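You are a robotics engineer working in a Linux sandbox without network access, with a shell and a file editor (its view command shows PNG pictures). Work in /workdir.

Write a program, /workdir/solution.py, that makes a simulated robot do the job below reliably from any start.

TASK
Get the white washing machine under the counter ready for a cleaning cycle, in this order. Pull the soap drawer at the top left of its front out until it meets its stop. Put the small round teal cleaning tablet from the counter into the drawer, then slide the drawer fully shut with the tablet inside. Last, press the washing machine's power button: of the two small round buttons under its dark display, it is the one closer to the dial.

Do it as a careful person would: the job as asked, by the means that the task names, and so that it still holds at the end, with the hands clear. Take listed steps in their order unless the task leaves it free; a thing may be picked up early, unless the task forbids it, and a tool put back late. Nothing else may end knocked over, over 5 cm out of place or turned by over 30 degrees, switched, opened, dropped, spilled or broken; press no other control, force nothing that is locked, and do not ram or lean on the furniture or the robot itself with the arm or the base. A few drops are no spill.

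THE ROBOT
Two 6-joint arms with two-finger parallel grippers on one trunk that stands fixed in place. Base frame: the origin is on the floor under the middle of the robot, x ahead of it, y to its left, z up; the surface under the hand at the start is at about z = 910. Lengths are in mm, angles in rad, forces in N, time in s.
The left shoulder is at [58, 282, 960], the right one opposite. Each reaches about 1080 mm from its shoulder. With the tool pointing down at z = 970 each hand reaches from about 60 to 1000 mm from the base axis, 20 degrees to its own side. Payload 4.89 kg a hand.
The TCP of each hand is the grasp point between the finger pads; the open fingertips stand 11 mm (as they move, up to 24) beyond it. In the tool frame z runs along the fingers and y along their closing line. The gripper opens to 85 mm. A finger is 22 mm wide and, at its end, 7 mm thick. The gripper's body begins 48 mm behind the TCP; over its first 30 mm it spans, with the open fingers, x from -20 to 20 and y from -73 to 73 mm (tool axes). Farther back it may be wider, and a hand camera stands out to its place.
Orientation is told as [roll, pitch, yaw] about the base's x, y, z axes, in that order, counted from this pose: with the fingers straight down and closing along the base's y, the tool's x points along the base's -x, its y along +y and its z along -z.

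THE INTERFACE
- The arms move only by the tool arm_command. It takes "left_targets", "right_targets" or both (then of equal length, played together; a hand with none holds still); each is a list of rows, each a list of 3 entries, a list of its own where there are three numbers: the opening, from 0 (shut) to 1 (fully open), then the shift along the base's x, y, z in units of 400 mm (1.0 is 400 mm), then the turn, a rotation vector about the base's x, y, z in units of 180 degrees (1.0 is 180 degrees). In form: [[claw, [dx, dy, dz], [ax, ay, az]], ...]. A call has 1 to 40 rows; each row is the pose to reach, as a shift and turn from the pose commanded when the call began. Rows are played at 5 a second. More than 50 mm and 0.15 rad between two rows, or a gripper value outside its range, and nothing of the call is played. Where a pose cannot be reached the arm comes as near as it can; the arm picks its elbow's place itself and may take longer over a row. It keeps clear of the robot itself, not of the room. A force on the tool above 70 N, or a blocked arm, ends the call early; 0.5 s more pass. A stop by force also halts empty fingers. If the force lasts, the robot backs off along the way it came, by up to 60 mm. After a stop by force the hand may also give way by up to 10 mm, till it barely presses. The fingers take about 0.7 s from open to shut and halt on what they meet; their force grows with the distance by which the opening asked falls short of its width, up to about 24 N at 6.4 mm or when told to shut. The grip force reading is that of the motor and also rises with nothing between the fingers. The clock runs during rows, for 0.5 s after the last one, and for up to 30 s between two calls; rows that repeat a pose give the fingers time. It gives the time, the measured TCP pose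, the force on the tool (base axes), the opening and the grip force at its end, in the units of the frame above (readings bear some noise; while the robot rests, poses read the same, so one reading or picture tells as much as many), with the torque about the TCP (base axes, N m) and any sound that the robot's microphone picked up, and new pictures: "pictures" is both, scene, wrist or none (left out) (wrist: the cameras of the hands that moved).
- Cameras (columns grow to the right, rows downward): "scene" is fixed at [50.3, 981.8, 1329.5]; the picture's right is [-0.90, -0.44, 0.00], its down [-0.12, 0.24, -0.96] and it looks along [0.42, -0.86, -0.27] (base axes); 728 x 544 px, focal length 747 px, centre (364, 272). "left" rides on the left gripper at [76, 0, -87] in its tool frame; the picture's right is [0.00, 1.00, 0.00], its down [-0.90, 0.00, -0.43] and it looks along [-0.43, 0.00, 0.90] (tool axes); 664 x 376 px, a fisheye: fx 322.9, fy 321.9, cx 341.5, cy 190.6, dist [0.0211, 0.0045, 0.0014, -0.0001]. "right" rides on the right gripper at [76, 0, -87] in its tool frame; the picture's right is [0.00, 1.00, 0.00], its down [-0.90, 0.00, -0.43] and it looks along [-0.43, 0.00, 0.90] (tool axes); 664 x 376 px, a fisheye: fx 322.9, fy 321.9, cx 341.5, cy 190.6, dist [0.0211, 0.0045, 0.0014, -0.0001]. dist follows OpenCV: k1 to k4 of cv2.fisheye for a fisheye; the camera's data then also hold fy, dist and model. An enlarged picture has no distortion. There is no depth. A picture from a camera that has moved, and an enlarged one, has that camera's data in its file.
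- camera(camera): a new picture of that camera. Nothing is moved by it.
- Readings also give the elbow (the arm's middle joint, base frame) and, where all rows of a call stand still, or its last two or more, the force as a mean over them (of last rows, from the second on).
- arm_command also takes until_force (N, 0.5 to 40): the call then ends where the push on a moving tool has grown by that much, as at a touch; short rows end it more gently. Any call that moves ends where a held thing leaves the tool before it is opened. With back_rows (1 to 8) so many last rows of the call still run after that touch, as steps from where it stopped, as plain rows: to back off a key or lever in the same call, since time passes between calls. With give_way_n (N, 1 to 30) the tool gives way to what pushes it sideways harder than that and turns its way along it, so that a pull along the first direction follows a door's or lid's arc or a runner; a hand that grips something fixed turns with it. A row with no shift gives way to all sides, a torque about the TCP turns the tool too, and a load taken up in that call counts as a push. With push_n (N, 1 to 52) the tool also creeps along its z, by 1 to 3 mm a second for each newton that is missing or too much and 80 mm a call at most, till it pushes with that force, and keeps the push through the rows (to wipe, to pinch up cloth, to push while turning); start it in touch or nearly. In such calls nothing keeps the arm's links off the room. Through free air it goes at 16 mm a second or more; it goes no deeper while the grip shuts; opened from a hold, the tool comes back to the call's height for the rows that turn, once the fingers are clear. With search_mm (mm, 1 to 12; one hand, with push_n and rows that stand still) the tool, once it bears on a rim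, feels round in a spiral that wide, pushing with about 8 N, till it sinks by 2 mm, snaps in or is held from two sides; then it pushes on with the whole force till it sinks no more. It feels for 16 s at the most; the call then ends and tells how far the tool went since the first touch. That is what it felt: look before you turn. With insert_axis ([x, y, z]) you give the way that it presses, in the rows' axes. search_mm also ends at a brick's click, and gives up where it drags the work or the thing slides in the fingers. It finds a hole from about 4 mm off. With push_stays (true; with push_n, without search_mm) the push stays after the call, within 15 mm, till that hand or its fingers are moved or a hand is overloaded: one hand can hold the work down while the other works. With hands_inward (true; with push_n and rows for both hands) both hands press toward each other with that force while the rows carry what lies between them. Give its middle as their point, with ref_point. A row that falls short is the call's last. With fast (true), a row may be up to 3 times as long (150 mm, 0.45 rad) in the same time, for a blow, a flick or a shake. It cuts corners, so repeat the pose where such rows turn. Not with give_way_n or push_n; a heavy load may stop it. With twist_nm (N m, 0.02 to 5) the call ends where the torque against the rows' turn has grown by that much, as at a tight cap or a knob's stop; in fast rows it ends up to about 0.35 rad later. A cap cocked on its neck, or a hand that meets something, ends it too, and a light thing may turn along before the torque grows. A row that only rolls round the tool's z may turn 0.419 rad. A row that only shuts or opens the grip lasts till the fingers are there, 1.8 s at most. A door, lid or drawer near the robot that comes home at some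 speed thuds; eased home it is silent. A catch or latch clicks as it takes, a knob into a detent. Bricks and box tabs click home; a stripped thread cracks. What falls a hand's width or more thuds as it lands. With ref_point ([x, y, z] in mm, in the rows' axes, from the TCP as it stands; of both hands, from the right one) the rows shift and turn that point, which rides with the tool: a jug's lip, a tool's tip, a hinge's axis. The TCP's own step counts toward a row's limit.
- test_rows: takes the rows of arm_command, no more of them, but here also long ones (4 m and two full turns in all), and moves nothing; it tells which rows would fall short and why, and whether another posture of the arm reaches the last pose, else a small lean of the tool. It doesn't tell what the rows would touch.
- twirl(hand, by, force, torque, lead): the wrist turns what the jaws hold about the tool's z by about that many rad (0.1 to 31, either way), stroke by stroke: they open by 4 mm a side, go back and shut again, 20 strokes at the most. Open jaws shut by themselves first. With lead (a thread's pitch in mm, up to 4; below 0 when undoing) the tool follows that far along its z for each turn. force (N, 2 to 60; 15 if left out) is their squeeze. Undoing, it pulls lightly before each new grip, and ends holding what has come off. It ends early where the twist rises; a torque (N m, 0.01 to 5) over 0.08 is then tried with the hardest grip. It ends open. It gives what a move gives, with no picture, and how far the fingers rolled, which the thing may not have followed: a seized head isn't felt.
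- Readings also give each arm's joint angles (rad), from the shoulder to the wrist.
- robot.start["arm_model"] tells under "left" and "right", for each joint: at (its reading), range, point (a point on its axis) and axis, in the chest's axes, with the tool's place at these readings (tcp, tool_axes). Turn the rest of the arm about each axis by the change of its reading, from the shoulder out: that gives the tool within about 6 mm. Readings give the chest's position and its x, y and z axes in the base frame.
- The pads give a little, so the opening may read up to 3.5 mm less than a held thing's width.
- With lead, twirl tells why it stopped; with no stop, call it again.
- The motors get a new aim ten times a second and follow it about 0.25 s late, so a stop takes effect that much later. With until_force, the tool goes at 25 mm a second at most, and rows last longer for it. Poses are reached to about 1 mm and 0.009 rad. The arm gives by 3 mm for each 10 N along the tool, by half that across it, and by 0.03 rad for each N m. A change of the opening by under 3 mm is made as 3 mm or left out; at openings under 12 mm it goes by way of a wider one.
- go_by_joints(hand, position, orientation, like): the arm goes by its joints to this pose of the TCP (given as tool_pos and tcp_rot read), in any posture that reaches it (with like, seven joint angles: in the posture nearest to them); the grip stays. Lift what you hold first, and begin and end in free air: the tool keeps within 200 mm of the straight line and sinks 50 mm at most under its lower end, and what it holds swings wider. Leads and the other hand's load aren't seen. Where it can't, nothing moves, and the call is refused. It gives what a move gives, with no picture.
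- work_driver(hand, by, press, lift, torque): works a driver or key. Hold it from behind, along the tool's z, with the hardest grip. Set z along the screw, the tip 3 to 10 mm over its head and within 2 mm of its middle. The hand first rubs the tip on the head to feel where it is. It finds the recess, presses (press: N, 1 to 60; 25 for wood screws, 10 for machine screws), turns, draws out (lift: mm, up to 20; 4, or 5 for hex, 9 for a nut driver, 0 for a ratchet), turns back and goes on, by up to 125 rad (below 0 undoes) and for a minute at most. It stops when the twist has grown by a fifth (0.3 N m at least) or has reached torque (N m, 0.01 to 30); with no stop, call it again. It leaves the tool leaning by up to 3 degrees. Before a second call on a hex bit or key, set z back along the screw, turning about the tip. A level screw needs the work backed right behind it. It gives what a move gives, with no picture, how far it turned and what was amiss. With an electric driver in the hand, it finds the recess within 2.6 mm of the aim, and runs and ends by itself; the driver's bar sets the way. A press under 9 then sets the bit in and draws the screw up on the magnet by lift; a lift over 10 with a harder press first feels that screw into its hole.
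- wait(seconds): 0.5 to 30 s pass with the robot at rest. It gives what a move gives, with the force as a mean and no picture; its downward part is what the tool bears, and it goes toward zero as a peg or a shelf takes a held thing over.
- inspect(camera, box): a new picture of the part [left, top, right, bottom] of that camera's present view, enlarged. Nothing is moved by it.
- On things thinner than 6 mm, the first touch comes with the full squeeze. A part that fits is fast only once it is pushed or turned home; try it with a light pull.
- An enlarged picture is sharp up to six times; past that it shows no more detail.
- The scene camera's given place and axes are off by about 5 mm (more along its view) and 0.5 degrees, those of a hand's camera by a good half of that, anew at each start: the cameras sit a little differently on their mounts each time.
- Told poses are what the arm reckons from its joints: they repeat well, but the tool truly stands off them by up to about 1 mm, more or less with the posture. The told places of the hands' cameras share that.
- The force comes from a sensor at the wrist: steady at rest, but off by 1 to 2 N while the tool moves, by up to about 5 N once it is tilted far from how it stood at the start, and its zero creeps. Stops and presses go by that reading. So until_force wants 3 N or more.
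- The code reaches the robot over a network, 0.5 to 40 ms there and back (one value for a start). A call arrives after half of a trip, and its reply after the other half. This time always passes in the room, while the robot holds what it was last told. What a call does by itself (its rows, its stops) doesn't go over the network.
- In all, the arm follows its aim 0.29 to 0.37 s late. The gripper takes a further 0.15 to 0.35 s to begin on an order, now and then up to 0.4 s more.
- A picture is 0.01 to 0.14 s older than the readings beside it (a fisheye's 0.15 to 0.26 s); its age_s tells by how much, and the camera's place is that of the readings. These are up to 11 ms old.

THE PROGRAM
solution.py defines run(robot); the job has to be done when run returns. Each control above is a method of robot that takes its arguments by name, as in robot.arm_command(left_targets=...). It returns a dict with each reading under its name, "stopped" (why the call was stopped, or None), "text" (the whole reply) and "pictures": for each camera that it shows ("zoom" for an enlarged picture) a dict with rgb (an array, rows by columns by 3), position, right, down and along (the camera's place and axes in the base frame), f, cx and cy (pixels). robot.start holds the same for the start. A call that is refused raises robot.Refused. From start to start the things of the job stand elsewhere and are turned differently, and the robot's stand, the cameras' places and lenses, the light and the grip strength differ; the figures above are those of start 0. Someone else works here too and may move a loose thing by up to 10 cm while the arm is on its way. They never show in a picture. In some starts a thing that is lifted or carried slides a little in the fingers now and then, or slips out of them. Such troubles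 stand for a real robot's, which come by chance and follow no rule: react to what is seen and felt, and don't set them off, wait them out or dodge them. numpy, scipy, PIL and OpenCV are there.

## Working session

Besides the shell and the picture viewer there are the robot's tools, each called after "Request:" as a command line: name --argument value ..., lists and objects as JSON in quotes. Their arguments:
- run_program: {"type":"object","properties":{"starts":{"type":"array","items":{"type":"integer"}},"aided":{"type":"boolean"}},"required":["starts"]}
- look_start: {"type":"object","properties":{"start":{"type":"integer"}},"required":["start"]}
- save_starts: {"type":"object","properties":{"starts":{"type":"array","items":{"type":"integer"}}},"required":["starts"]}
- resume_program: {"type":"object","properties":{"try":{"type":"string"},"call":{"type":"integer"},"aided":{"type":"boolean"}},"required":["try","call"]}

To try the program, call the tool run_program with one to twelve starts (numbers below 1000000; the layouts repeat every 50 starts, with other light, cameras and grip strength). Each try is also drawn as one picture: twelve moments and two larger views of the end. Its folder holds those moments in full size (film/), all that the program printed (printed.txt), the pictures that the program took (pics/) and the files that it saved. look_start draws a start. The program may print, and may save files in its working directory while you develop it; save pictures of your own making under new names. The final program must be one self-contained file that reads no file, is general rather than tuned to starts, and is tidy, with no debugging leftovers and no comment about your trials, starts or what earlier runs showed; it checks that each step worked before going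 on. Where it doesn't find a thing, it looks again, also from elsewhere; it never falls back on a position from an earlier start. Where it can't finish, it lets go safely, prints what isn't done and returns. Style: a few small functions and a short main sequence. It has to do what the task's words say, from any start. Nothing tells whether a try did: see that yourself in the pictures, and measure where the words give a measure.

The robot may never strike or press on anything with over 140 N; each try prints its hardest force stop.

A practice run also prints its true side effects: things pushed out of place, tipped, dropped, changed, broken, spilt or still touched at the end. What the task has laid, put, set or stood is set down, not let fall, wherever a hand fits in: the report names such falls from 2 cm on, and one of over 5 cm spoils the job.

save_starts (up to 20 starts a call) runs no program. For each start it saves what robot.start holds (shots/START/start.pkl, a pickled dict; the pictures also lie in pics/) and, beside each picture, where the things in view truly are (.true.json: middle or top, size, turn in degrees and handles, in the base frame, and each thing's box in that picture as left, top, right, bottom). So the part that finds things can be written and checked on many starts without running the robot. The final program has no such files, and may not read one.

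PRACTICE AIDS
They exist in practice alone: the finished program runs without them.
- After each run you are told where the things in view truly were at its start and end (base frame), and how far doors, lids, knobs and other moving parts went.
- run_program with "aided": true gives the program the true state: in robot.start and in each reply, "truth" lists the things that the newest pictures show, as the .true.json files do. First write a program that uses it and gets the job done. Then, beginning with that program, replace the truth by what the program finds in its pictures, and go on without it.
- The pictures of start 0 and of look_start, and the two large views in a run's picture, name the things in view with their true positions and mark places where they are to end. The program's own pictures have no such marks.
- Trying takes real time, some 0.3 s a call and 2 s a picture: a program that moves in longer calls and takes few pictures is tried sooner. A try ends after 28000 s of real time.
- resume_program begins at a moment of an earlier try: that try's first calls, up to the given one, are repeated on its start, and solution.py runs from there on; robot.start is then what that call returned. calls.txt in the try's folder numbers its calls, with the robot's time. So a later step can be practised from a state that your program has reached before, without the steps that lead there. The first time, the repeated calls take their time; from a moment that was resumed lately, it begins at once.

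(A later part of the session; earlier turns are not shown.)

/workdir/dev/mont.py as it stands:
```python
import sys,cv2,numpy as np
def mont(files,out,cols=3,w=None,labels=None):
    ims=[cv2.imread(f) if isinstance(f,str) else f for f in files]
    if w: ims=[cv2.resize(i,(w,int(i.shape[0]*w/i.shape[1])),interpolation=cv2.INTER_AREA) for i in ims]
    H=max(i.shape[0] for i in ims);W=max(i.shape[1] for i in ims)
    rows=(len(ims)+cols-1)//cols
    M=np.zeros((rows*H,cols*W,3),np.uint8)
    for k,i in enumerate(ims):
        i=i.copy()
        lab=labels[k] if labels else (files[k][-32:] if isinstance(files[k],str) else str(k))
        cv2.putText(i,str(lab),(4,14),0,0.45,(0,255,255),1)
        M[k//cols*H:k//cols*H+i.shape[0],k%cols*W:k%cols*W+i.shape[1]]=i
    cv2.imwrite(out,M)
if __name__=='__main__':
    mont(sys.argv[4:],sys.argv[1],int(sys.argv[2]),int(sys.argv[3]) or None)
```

View /workdir/dev/m1.png

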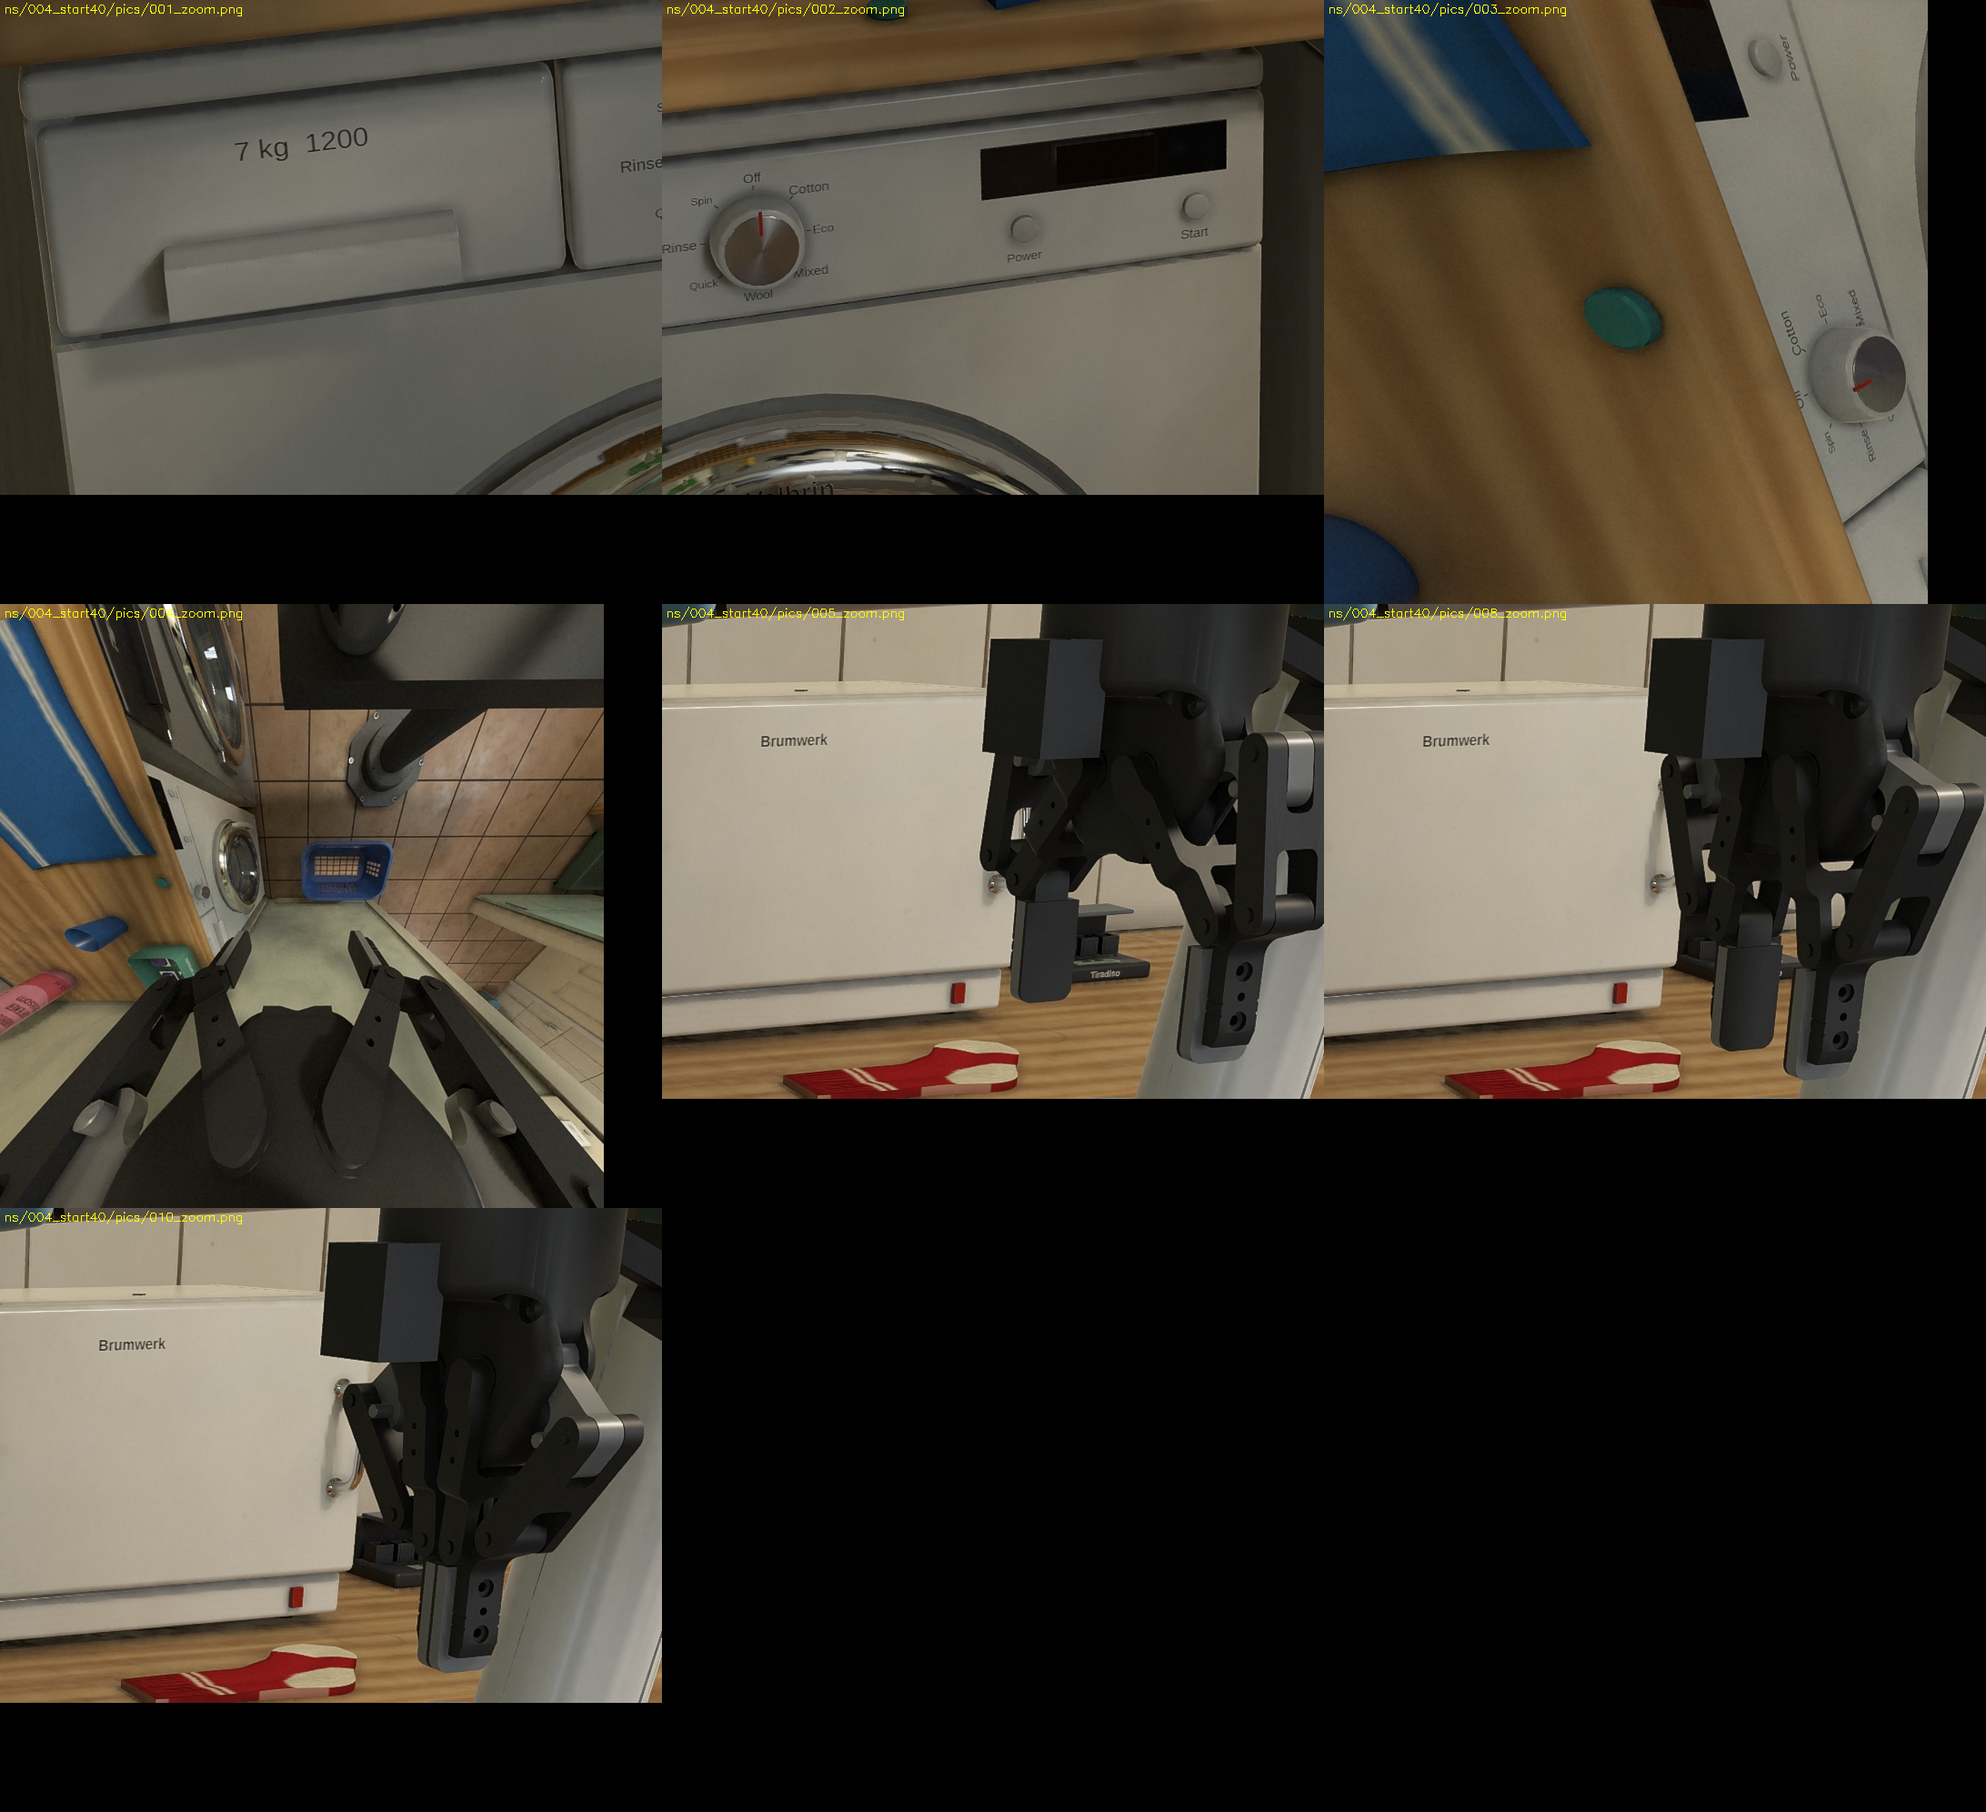

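```bash
cd /workdir; cat > solution.py <<'E'
import numpy as np
def proj(p,P):
    d=np.array(P)-p['position']; z=d@p['along']; return p['cx']+p['f']*(d@p['right'])/z, p['cy']+p['f']*(d@p['down'])/z
def run(robot):
    T={t['name']:t for t in robot.start['truth']}
    h=T['washing machine soap drawer']['handles'][0]
    x,y=proj(robot.start['pictures']['scene'],h)
    r=robot.inspect(camera='scene',box=[int(x-60),int(y-45),int(x+60),int(y+45)])
    r=robot.inspect(camera='scene',box=[0,0,728,544])
    r=robot.inspect(camera='right',box=[0,0,664,376])
    r=robot.inspect(camera='left',box=[0,0,664,376])
E
```

```text
(no output)
```

Request:
run_program --starts '[2,5,14,38]' --aided true

```text
start 2: the program ran to its end; ended at 0 s after 4 calls; force stops 0; side effects: none; picture: runs/005_start2/film.png
truly, at the start (base frame, mm): washing machine soap drawer middle [907.0, -121.0, 770.0], slid to 0.0 (shut 0.0, open 200.0); cleaning tablet middle [765.0, -179.0, 913.0], turned 42.0 degrees; washing machine power button middle [611.0, -299.0, 760.0], slid to -0.0 (shut 0.0, open 2.0); flannel middle [623.0, -440.0, 913.0], its own corners [[598.0, -251.0, 913.0], [438.0, -457.0, 913.0], [644.0, -620.0, 913.0], [804.0, -415.0, 913.0]], 100% lying open; washing machine start button middle [537.0, -374.0, 760.0], slid to -0.0 (shut 0.0, open 2.0); radio volume knob middle [876.0, -624.0, 966.0], turned to 0.0 degrees (shut 0.0, open 270.0); towel warmer door middle [415.0, -798.0, 1109.0], turned to 0.0 degrees (shut 0.0, open 110.0); tumble dryer water tank middle [429.0, -558.0, 768.0], slid to 0.0 (shut 0.0, open 200.0); wool sock middle [296.0, -683.0, 913.0], its own corners [[208.0, -690.0, 913.0], [281.0, -809.0, 913.0], [403.0, -603.0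, 913.0], [354.0, -551.0, 913.0]], 100% lying open; radio middle [949.0, -623.0, 1006.0], turned -135.0 degrees
truly, at the end (base frame, mm): washing machine soap drawer middle [907.0, -121.0, 770.0], slid to 0.0 (shut 0.0, open 200.0); cleaning tablet middle [765.0, -179.0, 913.0], turned 42.0 degrees; washing machine power button middle [611.0, -299.0, 760.0], slid to -0.0 (shut 0.0, open 2.0); flannel middle [623.0, -440.0, 913.0], its own corners [[598.0, -251.0, 913.0], [438.0, -457.0, 913.0], [644.0, -620.0, 913.0], [804.0, -415.0, 913.0]], 100% lying open; washing machine start button middle [537.0, -374.0, 760.0], slid to -0.0 (shut 0.0, open 2.0); radio volume knob middle [876.0, -624.0, 966.0], turned to 0.0 degrees (shut 0.0, open 270.0); towel warmer door middle [415.0, -798.0, 1109.0], turned to 0.0 degrees (shut 0.0, open 110.0); tumble dryer water tank middle [429.0, -558.0, 768.0], slid to 0.0 (shut 0.0, open 200.0); wool sock middle [296.0, -683.0, 913.0], its own corners [[208.0, -690.0, 913.0], [281.0, -809.0, 913.0], [403.0, -603.0, 913.0], [354.0, -551.0, 913.0]], 100% lying open; radio middle [949.0, -623.0, 1006.0], turned -135.0 degrees
truly, parts that move: washing machine soap drawer slides from 0 (shut) to 200 (open) mm: 0 at the start, 0 to 0 on the way, 0 at the end; washing machine power button slides from 0 (shut) to 2 (open) mm: -0 at the start, -0 to -0 on the way, -0 at the end; washing machine start button slides from 0 (shut) to 2 (open) mm: -0 at the start, -0 to -0 on the way, -0 at the end; radio volume knob turns from 0 (shut) to 270 (open) degrees: 0 at the start, 0 to 0 on the way, 0 at the end; towel warmer door turns from 0 (shut) to 110 (open) degrees: 0 at the start, 0 to 0 on the way, 0 at the end; tumble dryer water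 tank slides from 0 (shut) to 200 (open) mm: 0 at the start, 0 to 0 on the way, 0 at the end

start 5: the program ran to its end; ended at 0 s after 4 calls; force stops 0; side effects: none; picture: runs/005_start5/film.png
truly, at the start (base frame, mm): washing machine soap drawer middle [978.0, -121.0, 770.0], slid to 0.0 (shut 0.0, open 200.0); cleaning tablet middle [797.0, -226.0, 913.0], turned 44.0 degrees; washing machine power button middle [681.0, -300.0, 760.0], slid to -0.0 (shut 0.0, open 2.0); baby bib middle [410.0, 239.0, 1356.0], its own corners [[350.0, 278.0, 1318.0], [447.0, 185.0, 1310.0], [481.0, 195.0, 1343.0], [370.0, 304.0, 1333.0]], 26% lying open; flannel middle [693.0, -440.0, 913.0], its own corners [[668.0, -251.0, 913.0], [509.0, -457.0, 913.0], [715.0, -621.0, 913.0], [874.0, -415.0, 913.0]], 100% lying open; duster middle [616.0, 33.0, 1317.0], its own corners [[532.0, 93.0, 1228.0], [663.0, -39.0, 1233.0], [700.0, -15.0, 1221.0], [560.0, 103.0, 1228.0]], 18% lying open; washing machine start button middle [607.0, -374.0, 760.0], slid to -0.0 (shut 0.0, open 2.0); dosing cup middle [898.0, -247.0, 940.0], turned -135.0 degrees; hand towel middle [648.0, 342.0, 1368.0], its own corners [[522.0, 449.0, 1238.0], [741.0, 235.0, 1215.0], [773.0, 233.0, 1243.0], [550.0, 454.0, 1219.0]], 11% lying open; tumble dryer water tank middle [500.0, -559.0, 768.0], slid to 0.0 (shut 0.0, open 200.0); towel warmer door middle [485.0, -798.0, 1109.0], turned to 0.0 degrees (shut 0.0, open 110.0); radio tuning knob middle [913.0, -657.0, 966.0], turned to 0.0 degrees (shut 0.0, open 270.0); radio volume knob middle [947.0, -624.0, 966.0], turned to 0.0 degrees (shut 0.0, open 270.0); wool sock middle [367.0, -683.0, 913.0], its own corners [[278.0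, -690.0, 913.0], [352.0, -809.0, 913.0], [473.0, -603.0, 913.0], [424.0, -551.0, 913.0]], 100% lying open; washing machine program dial middle [785.0, -184.0, 776.0], turned to 0.0 degrees (shut 0.0, open 315.0)
truly, at the end (base frame, mm): washing machine soap drawer middle [978.0, -121.0, 770.0], slid to 0.0 (shut 0.0, open 200.0); cleaning tablet middle [797.0, -226.0, 913.0], turned 44.0 degrees; washing machine power button middle [681.0, -300.0, 760.0], slid to -0.0 (shut 0.0, open 2.0); baby bib middle [410.0, 239.0, 1356.0], its own corners [[350.0, 278.0, 1318.0], [447.0, 185.0, 1310.0], [481.0, 195.0, 1343.0], [370.0, 304.0, 1333.0]], 26% lying open; flannel middle [693.0, -440.0, 913.0], its own corners [[668.0, -251.0, 913.0], [509.0, -457.0, 913.0], [715.0, -621.0, 913.0], [874.0, -415.0, 913.0]], 100% lying open; duster middle [616.0, 33.0, 1317.0], its own corners [[532.0, 93.0, 1228.0], [663.0, -39.0, 1233.0], [700.0, -15.0, 1221.0], [560.0, 103.0, 1228.0]], 18% lying open; washing machine start button middle [607.0, -374.0, 760.0], slid to -0.0 (shut 0.0, open 2.0); dosing cup middle [898.0, -247.0, 940.0], turned -135.0 degrees; hand towel middle [648.0, 342.0, 1368.0], its own corners [[522.0, 449.0, 1238.0], [741.0, 235.0, 1215.0], [773.0, 233.0, 1243.0], [550.0, 454.0, 1219.0]], 11% lying open; tumble dryer water tank middle [500.0, -559.0, 768.0], slid to 0.0 (shut 0.0, open 200.0); towel warmer door middle [485.0, -798.0, 1109.0], turned to 0.0 degrees (shut 0.0, open 110.0); radio tuning knob middle [913.0, -657.0, 966.0], turned to 0.0 degrees (shut 0.0, open 270.0); radio volume knob middle [947.0, -624.0, 966.0], turned to 0.0 degrees (shut 0.0, open 270.0); wool sock middle [367.0, -683.0, 913.0], its own corners [[278.0, -690.0, 913.0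], [352.0, -809.0, 913.0], [473.0, -603.0, 913.0], [424.0, -551.0, 913.0]], 100% lying open; washing machine program dial middle [785.0, -184.0, 776.0], turned to 0.0 degrees (shut 0.0, open 315.0)
truly, parts that move: washing machine soap drawer slides from 0 (shut) to 200 (open) mm: 0 at the start, 0 to 0 on the way, 0 at the end; washing machine power button slides from 0 (shut) to 2 (open) mm: -0 at the start, -0 to -0 on the way, -0 at the end; washing machine start button slides from 0 (shut) to 2 (open) mm: -0 at the start, -0 to -0 on the way, -0 at the end; tumble dryer water tank slides from 0 (shut) to 200 (open) mm: 0 at the start, 0 to 0 on the way, 0 at the end; towel warmer door turns from 0 (shut) to 110 (open) degrees: 0 at the start, 0 to 0 on the way, 0 at the end; radio tuning knob turns from 0 (shut) to 270 (open) degrees: 0 at the start, 0 to 0 on the way, 0 at the end; radio volume knob turns from 0 (shut) to 270 (open) degrees: 0 at the start, 0 to 0 on the way, 0 at the end; washing machine program dial turns from 0 (shut) to 315 (open) degrees: 0 at the start, 0 to 0 on the way, 0 at the end

start 14: the program ran to its end; ended at 0 s after 4 calls; force stops 0; side effects: none; picture: runs/005_start14/film.png
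truly, at the start (base frame, mm): washing machine soap drawer middle [978.0, -121.0, 770.0], slid to 0.0 (shut 0.0, open 200.0); cleaning tablet middle [1003.0, -191.0, 913.0], turned -132.0 degrees; washing machine power button middle [681.0, -300.0, 760.0], slid to -0.0 (shut 0.0, open 2.0); baby bib middle [410.0, 239.0, 1356.0], its own corners [[350.0, 278.0, 1318.0], [447.0, 185.0, 1310.0], [481.0, 195.0, 1343.0], [369.0, 303.0, 1333.0]], 25% lying open; duster middle [616.0, 33.0, 1317.0], its own corners [[532.0, 93.0, 1228.0], [663.0, -39.0, 1233.0], [700.0, -15.0, 1221.0], [560.0, 103.0, 1228.0]], 18% lying open; flannel middle [693.0, -440.0, 913.0], its own corners [[668.0, -251.0, 913.0], [509.0, -457.0, 913.0], [715.0, -621.0, 913.0], [874.0, -415.0, 913.0]], 100% lying open; hand towel middle [648.0, 342.0, 1368.0], its own corners [[522.0, 449.0, 1238.0], [741.0, 235.0, 1215.0], [773.0, 233.0, 1243.0], [550.0, 454.0, 1219.0]], 11% lying open; washing machine start button middle [607.0, -374.0, 760.0], slid to -0.0 (shut 0.0, open 2.0); towel warmer door middle [485.0, -798.0, 1109.0], turned to 0.0 degrees (shut 0.0, open 110.0)
truly, at the end (base frame, mm): washing machine soap drawer middle [978.0, -121.0, 770.0], slid to 0.0 (shut 0.0, open 200.0); cleaning tablet middle [1003.0, -191.0, 913.0], turned -132.0 degrees; washing machine power button middle [681.0, -300.0, 760.0], slid to -0.0 (shut 0.0, open 2.0); baby bib middle [410.0, 239.0, 1356.0], its own corners [[350.0, 278.0, 1318.0], [447.0, 185.0, 1310.0], [481.0, 195.0, 1343.0], [369.0, 303.0, 1333.0]], 25% lying open; duster middle [616.0, 33.0, 1317.0], its own corners [[532.0, 93.0, 1228.0], [663.0, -39.0, 1233.0], [700.0, -15.0, 1221.0], [560.0, 103.0, 1228.0]], 18% lying open; flannel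 middle [693.0, -440.0, 913.0], its own corners [[668.0, -251.0, 913.0], [509.0, -457.0, 913.0], [715.0, -621.0, 913.0], [874.0, -415.0, 913.0]], 100% lying open; hand towel middle [648.0, 342.0, 1368.0], its own corners [[522.0, 449.0, 1238.0], [741.0, 235.0, 1215.0], [773.0, 233.0, 1243.0], [550.0, 454.0, 1219.0]], 11% lying open; washing machine start button middle [607.0, -374.0, 760.0], slid to -0.0 (shut 0.0, open 2.0); towel warmer door middle [485.0, -798.0, 1109.0], turned to 0.0 degrees (shut 0.0, open 110.0)
truly, parts that move: washing machine soap drawer slides from 0 (shut) to 200 (open) mm: 0 at the start, 0 to 0 on the way, 0 at the end; washing machine power button slides from 0 (shut) to 2 (open) mm: -0 at the start, -0 to -0 on the way, -0 at the end; washing machine start button slides from 0 (shut) to 2 (open) mm: -0 at the start, -0 to -0 on the way, -0 at the end; towel warmer door turns from 0 (shut) to 110 (open) degrees: 0 at the start, 0 to 0 on the way, 0 at the end

start 38: the program ran to its end; ended at 0 s after 4 calls; force stops 0; side effects: none; picture: runs/005_start38/film.png
truly, at the start (base frame, mm): washing machine soap drawer middle [1013.0, -86.0, 770.0], slid to 0.0 (shut 0.0, open 200.0); cleaning tablet middle [1091.0, -273.0, 913.0], turned 75.0 degrees; washing machine power button middle [717.0, -264.0, 760.0], slid to -0.0 (shut 0.0, open 2.0); baby bib middle [446.0, 274.0, 1356.0], its own corners [[385.0, 314.0, 1318.0], [482.0, 221.0, 1310.0], [516.0, 231.0, 1343.0], [405.0, 339.0, 1333.0]], 25% lying open; duster middle [651.0, 68.0, 1317.0], its own corners [[568.0, 129.0, 1228.0], [698.0, -3.0, 1233.0], [735.0, 21.0, 1221.0], [595.0, 139.0, 1228.0]], 18% lying open; flannel middle [729.0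, -405.0, 913.0], its own corners [[704.0, -216.0, 913.0], [544.0, -421.0, 913.0], [750.0, -585.0, 913.0], [910.0, -379.0, 913.0]], 100% lying open; wool sock middle [420.0, 468.0, 1393.0], its own corners [[366.0, 505.0, 1379.0], [466.0, 416.0, 1323.0], [456.0, 456.0, 1364.0], [406.0, 507.0, 1354.0]], 24% lying open; hand towel middle [683.0, 377.0, 1368.0], its own corners [[557.0, 485.0, 1238.0], [776.0, 270.0, 1215.0], [808.0, 268.0, 1243.0], [585.0, 489.0, 1219.0]], 11% lying open
truly, at the end (base frame, mm): washing machine soap drawer middle [1013.0, -86.0, 770.0], slid to 0.0 (shut 0.0, open 200.0); cleaning tablet middle [1091.0, -273.0, 913.0], turned 75.0 degrees; washing machine power button middle [717.0, -264.0, 760.0], slid to -0.0 (shut 0.0, open 2.0); baby bib middle [446.0, 274.0, 1356.0], its own corners [[385.0, 314.0, 1318.0], [482.0, 221.0, 1310.0], [516.0, 231.0, 1343.0], [405.0, 339.0, 1333.0]], 25% lying open; duster middle [651.0, 68.0, 1317.0], its own corners [[568.0, 129.0, 1228.0], [698.0, -3.0, 1233.0], [735.0, 21.0, 1221.0], [595.0, 139.0, 1228.0]], 18% lying open; flannel middle [729.0, -405.0, 913.0], its own corners [[704.0, -216.0, 913.0], [544.0, -421.0, 913.0], [750.0, -585.0, 913.0], [910.0, -379.0, 913.0]], 100% lying open; wool sock middle [420.0, 468.0, 1393.0], its own corners [[366.0, 505.0, 1379.0], [466.0, 416.0, 1323.0], [456.0, 456.0, 1364.0], [406.0, 507.0, 1354.0]], 24% lying open; hand towel middle [683.0, 377.0, 1368.0], its own corners [[557.0, 485.0, 1238.0], [776.0, 270.0, 1215.0], [808.0, 268.0, 1243.0], [585.0, 489.0, 1219.0]], 11% lying open
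truly, parts that move: washing machine soap drawer slides from 0 (shut) to 200 (open) mm: 0 at the start, 0 to 0 on the way, 0 at the end; washing machine power button slides from 0 (shut) to 2 (open) mm: -0 at the start, -0 to -0 on the way, -0 at the end
```

```bash
cd /workdir; python3 dev/mont.py dev/m1.png 3 600 runs/005_start2/pics/001_zoom.png runs/005_start5/pics/001_zoom.png runs/005_start14/pics/001_zoom.png runs/005_start2/pics/003_zoom.png runs/005_start38/pics/003_zoom.png runs/005_start38/pics/004_zoom.png
```

```text
(no output)
```

View /workdir/dev/m1.png

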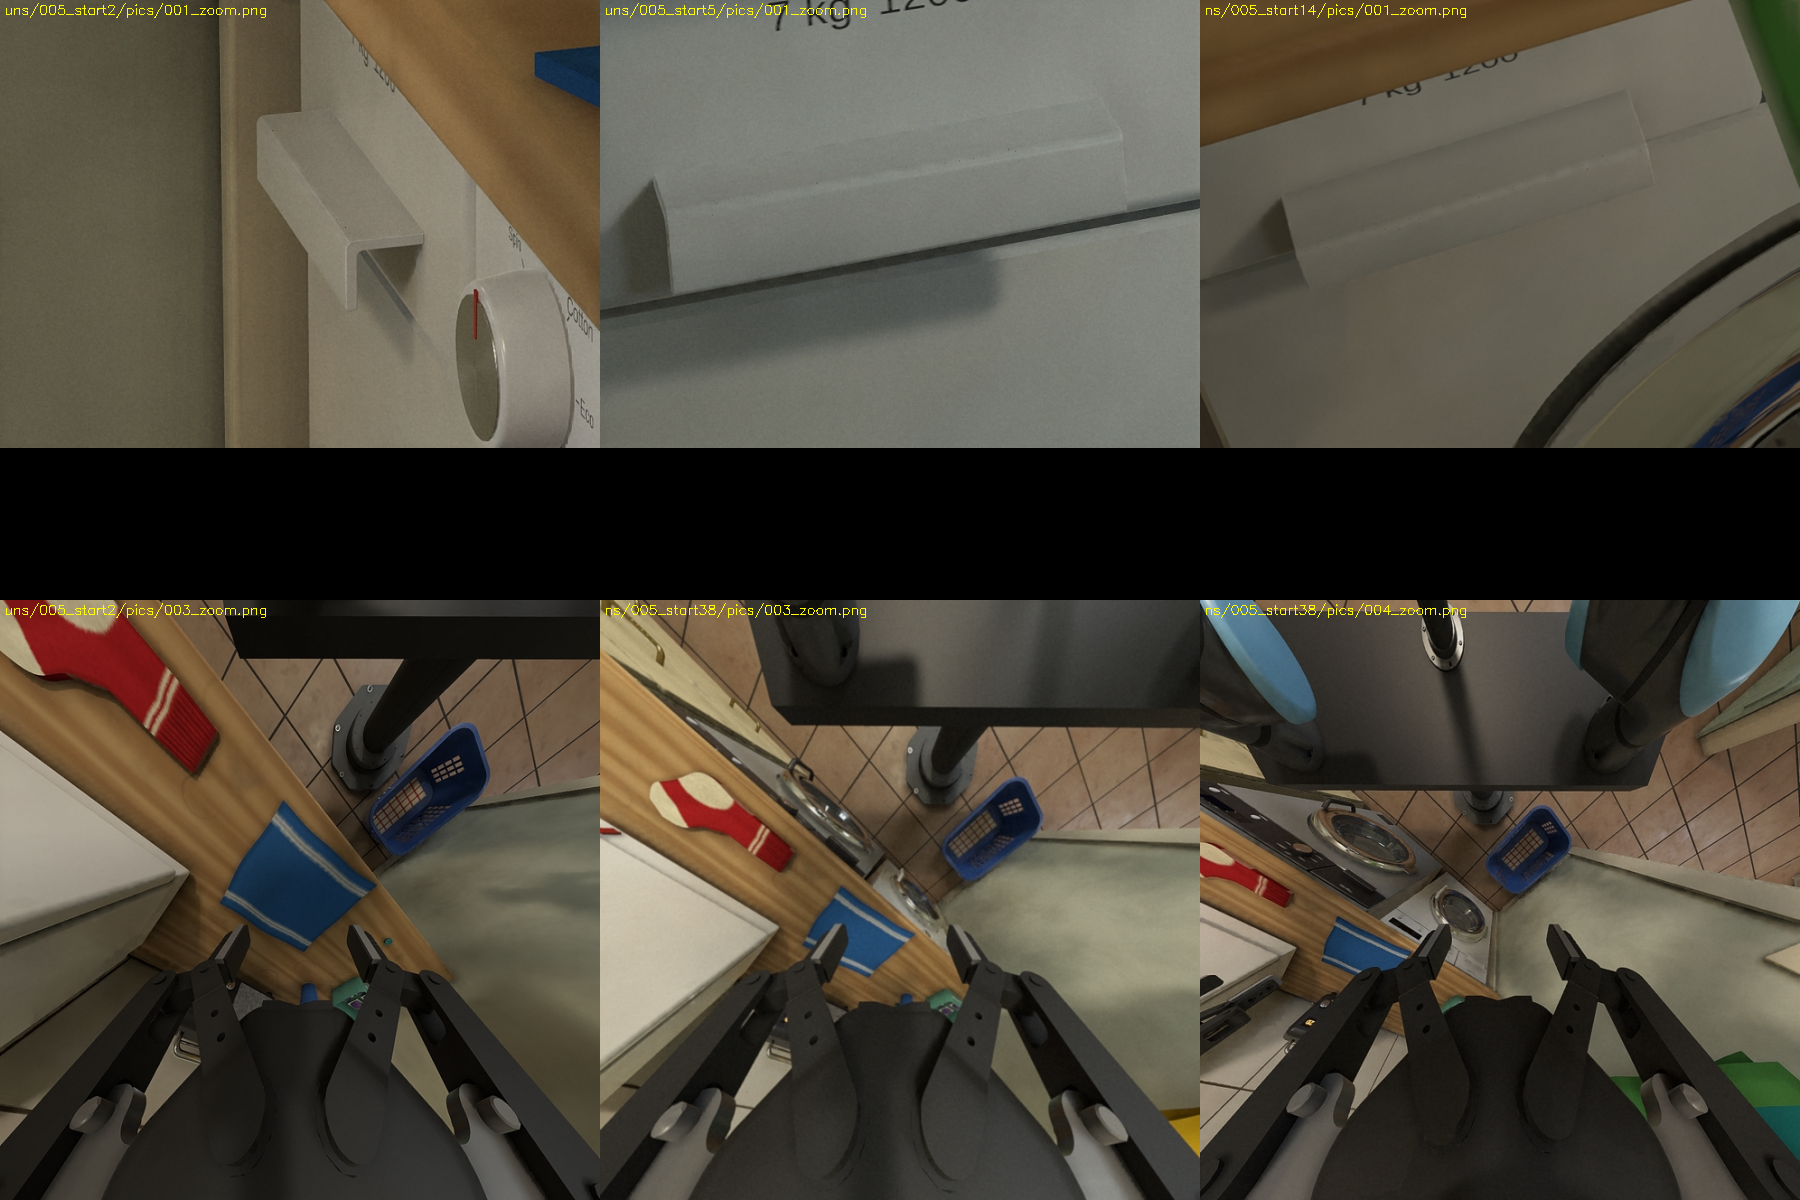

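```bash
cd /workdir; cat > dev/lib.py <<'E'
import pickle,json,numpy as np,cv2,os,glob
def truth(s):
    s%=50;T={}
    for c in('scene','left','right'):
        for t in json.load(open(f'/workdir/shots/{s}/pics/000_{c}.true.json'))['things']: T[t['name']]=t
    return T
def frame(s):
    "4x4: washer frame (X right, Y into the washer, Z up; origin under the true handle point) -> base"
    d=truth(s)['washing machine soap drawer'];n=np.array(d['axis']);n/=np.linalg.norm(n)
    M=np.eye(4);M[:3,0]=[-n[1],n[0],0];M[:3,1]=-n;M[:2,3]=d['handles'][0][:2];return M
def start(s): return pickle.load(open(f'/workdir/shots/{s}/start.pkl','rb'))
def load(f):
    p={k:(np.array(v) if isinstance(v,list) else v) for k,v in json.load(open(f[:-4]+'.json')).items()}
    p['rgb']=cv2.imread(f)[...,::-1].copy();return p
def project(p,P):
    d=np.asarray(P,float)-p['position'];x,y,z=d@p['right'],d@p['down'],d@p['along']
    if p.get('model')=='fisheye':
        r=np.hypot(x,y)+1e-9;t=np.arctan2(r,z);k=p['dist'];s=t*(1+k[0]*t**2+k[1]*t**4+k[2]*t**6+k[3]*t**8)/r
    else: s=np.where(z>1,1/np.maximum(z,1),1e6)
    return np.stack([p['cx']+p['f']*x*s,p['cy']+p.get('fy',p['f'])*y*s],-1)
def ray(p,x,y):
    a,b=(x-p['cx'])/p['f'],(y-p['cy'])/p.get('fy',p['f'])
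    if p.get('model')=='fisheye':
        r=np.hypot(a,b);t=r;k=p['dist']
        for _ in range(8): t=r/(1+k[0]*t**2+k[1]*t**4+k[2]*t**6+k[3]*t**8)
        a,b=a*np.tan(t)/r,b*np.tan(t)/r
    d=a*p['right']+b*p['down']+p['along'];return d/np.linalg.norm(d)
def plane(p,M,axis,val,r1,r2,res,grid=0):
    "axis 2: top view (X right, Y up); axis 1: front view (X right, Z up); axis 0: side view (Y right, Z up)"
    a=np.arange(r1[0],r1[1],res);b=np.arange(r2[1],r2[0],-res);A,B=np.meshgrid(a,b);C=np.full_like(A,val,dtype=float)
    P=np.stack({2:[A,B,C],1:[A,C,B],0:[C,A,B]}[axis],-1)@M[:3,:3].T+M[:3,3]
    uv=project(p,P).astype(np.float32)-0.5
    im=cv2.remap(p['rgb'][...,::-1].copy(),uv[...,0],uv[...,1],cv2.INTER_LINEAR)
    if grid:
        for v in range(int(np.ceil(r1[0]/grid))*grid,int(r1[1]),grid):
            x=int((v-r1[0])/res);im[::4,x]=(0,255,255);cv2.putText(im,str(v),(x+1,im.shape[0]-4),0,0.35,(0,255,255),1)
        for v in range(int(np.ceil(r2[0]/grid))*grid+grid,int(r2[1]),grid):
            y=int((r2[1]-v)/res);im[y,::4]=(0,255,255);cv2.putText(im,str(v),(1,y-2),0,0.35,(0,255,255),1)
    return im
E
cat > dev/meas.py <<'E'
import sys;sys.path.insert(0,'/workdir/dev')
from lib import *;from mont import mont
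ims=[]
ims.append(plane(start(14)['pictures']['scene'],frame(14),2,910,(-250,1150),(-150,700),1.5,100))
ims.append(plane(start(5)['pictures']['scene'],frame(5),1,25,(-250,1150),(400,1250),1.5,100))
ims.append(plane(start(40)['pictures']['right'],frame(40),2,910,(-250,700),(-150,420),1,50))
ims.append(plane(load('runs/004_start40/pics/002_zoom.png'),frame(40),1,25,(130,520),(660,900),.42,20))
ims.append(plane(load('runs/004_start40/pics/001_zoom.png'),frame(40),1,25,(-130,150),(700,870),.3,20))
ims.append(plane(start(12)['pictures']['scene'],frame(12),0,151,(-900,500),(900,1750),1.5,100))
mont(ims,'dev/m1.png',2)
E
python3 dev/meas.py
```

```text
(no output)
```

View /workdir/dev/m1.png

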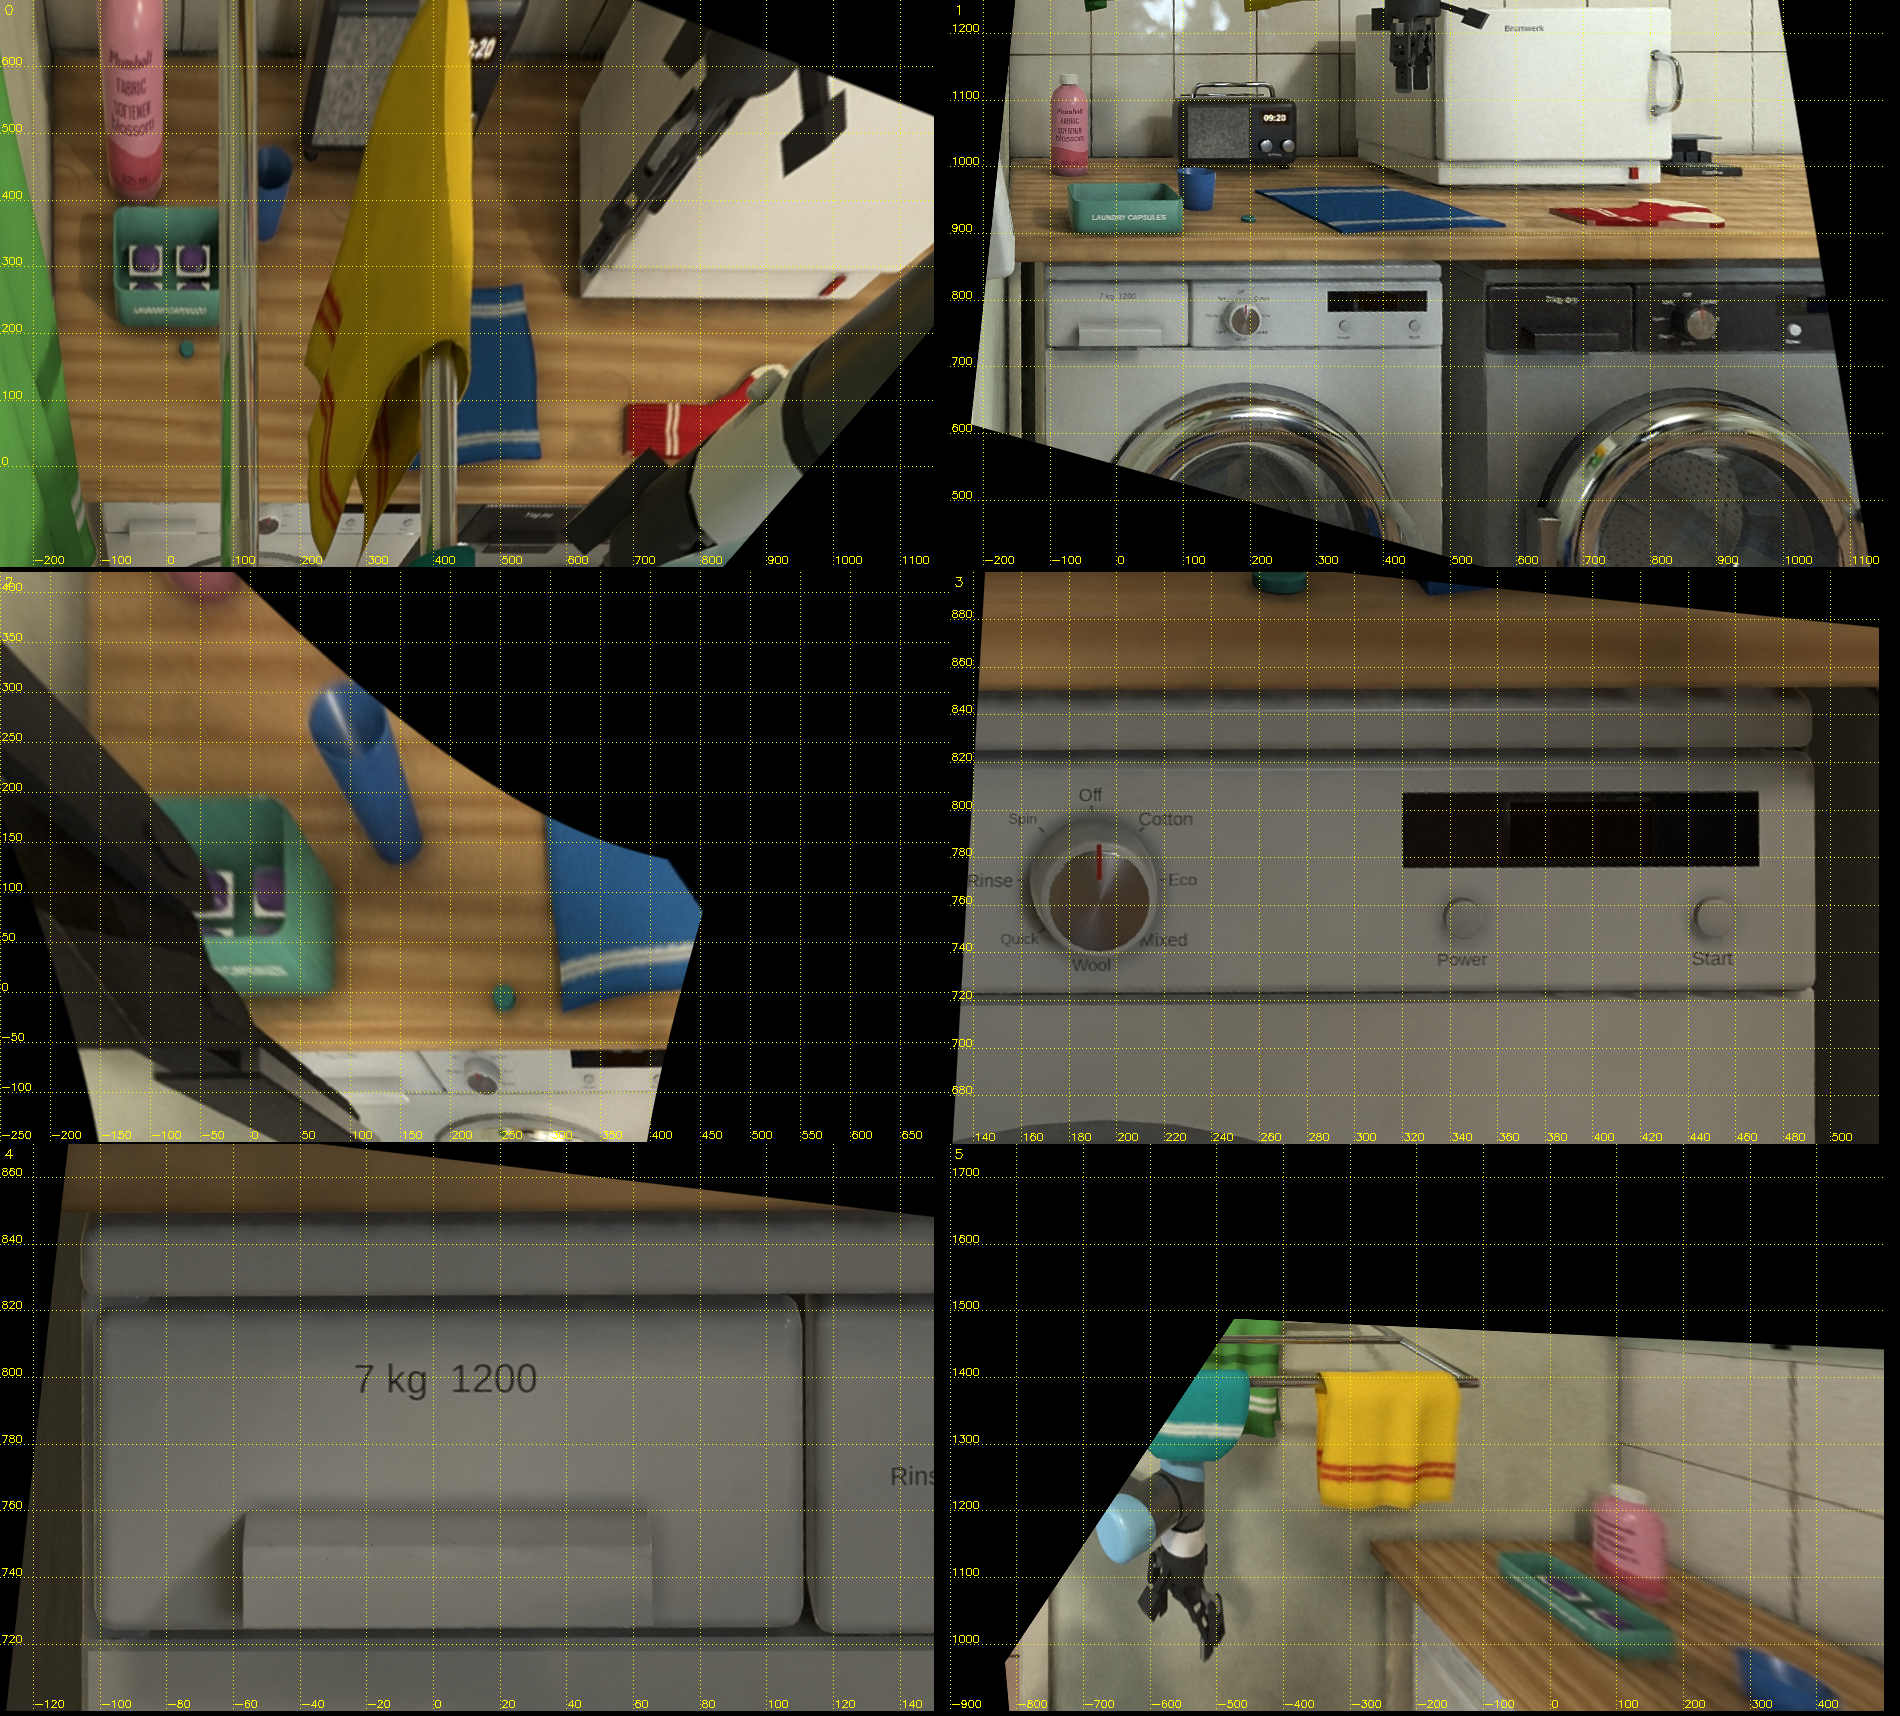

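```bash
cd /workdir; cat > dev/meas.py <<'E'
import sys;sys.path.insert(0,'/workdir/dev')
from lib import *;from mont import mont
ims=[]
for s in (34,17,9,33,43,14): ims.append(start(s)['pictures']['scene']['rgb'][...,::-1].copy())
mont(ims,'dev/m1.png',3,640,labels=[34,17,9,33,43,14])
E
python3 dev/meas.py
```

```text
(no output)
```

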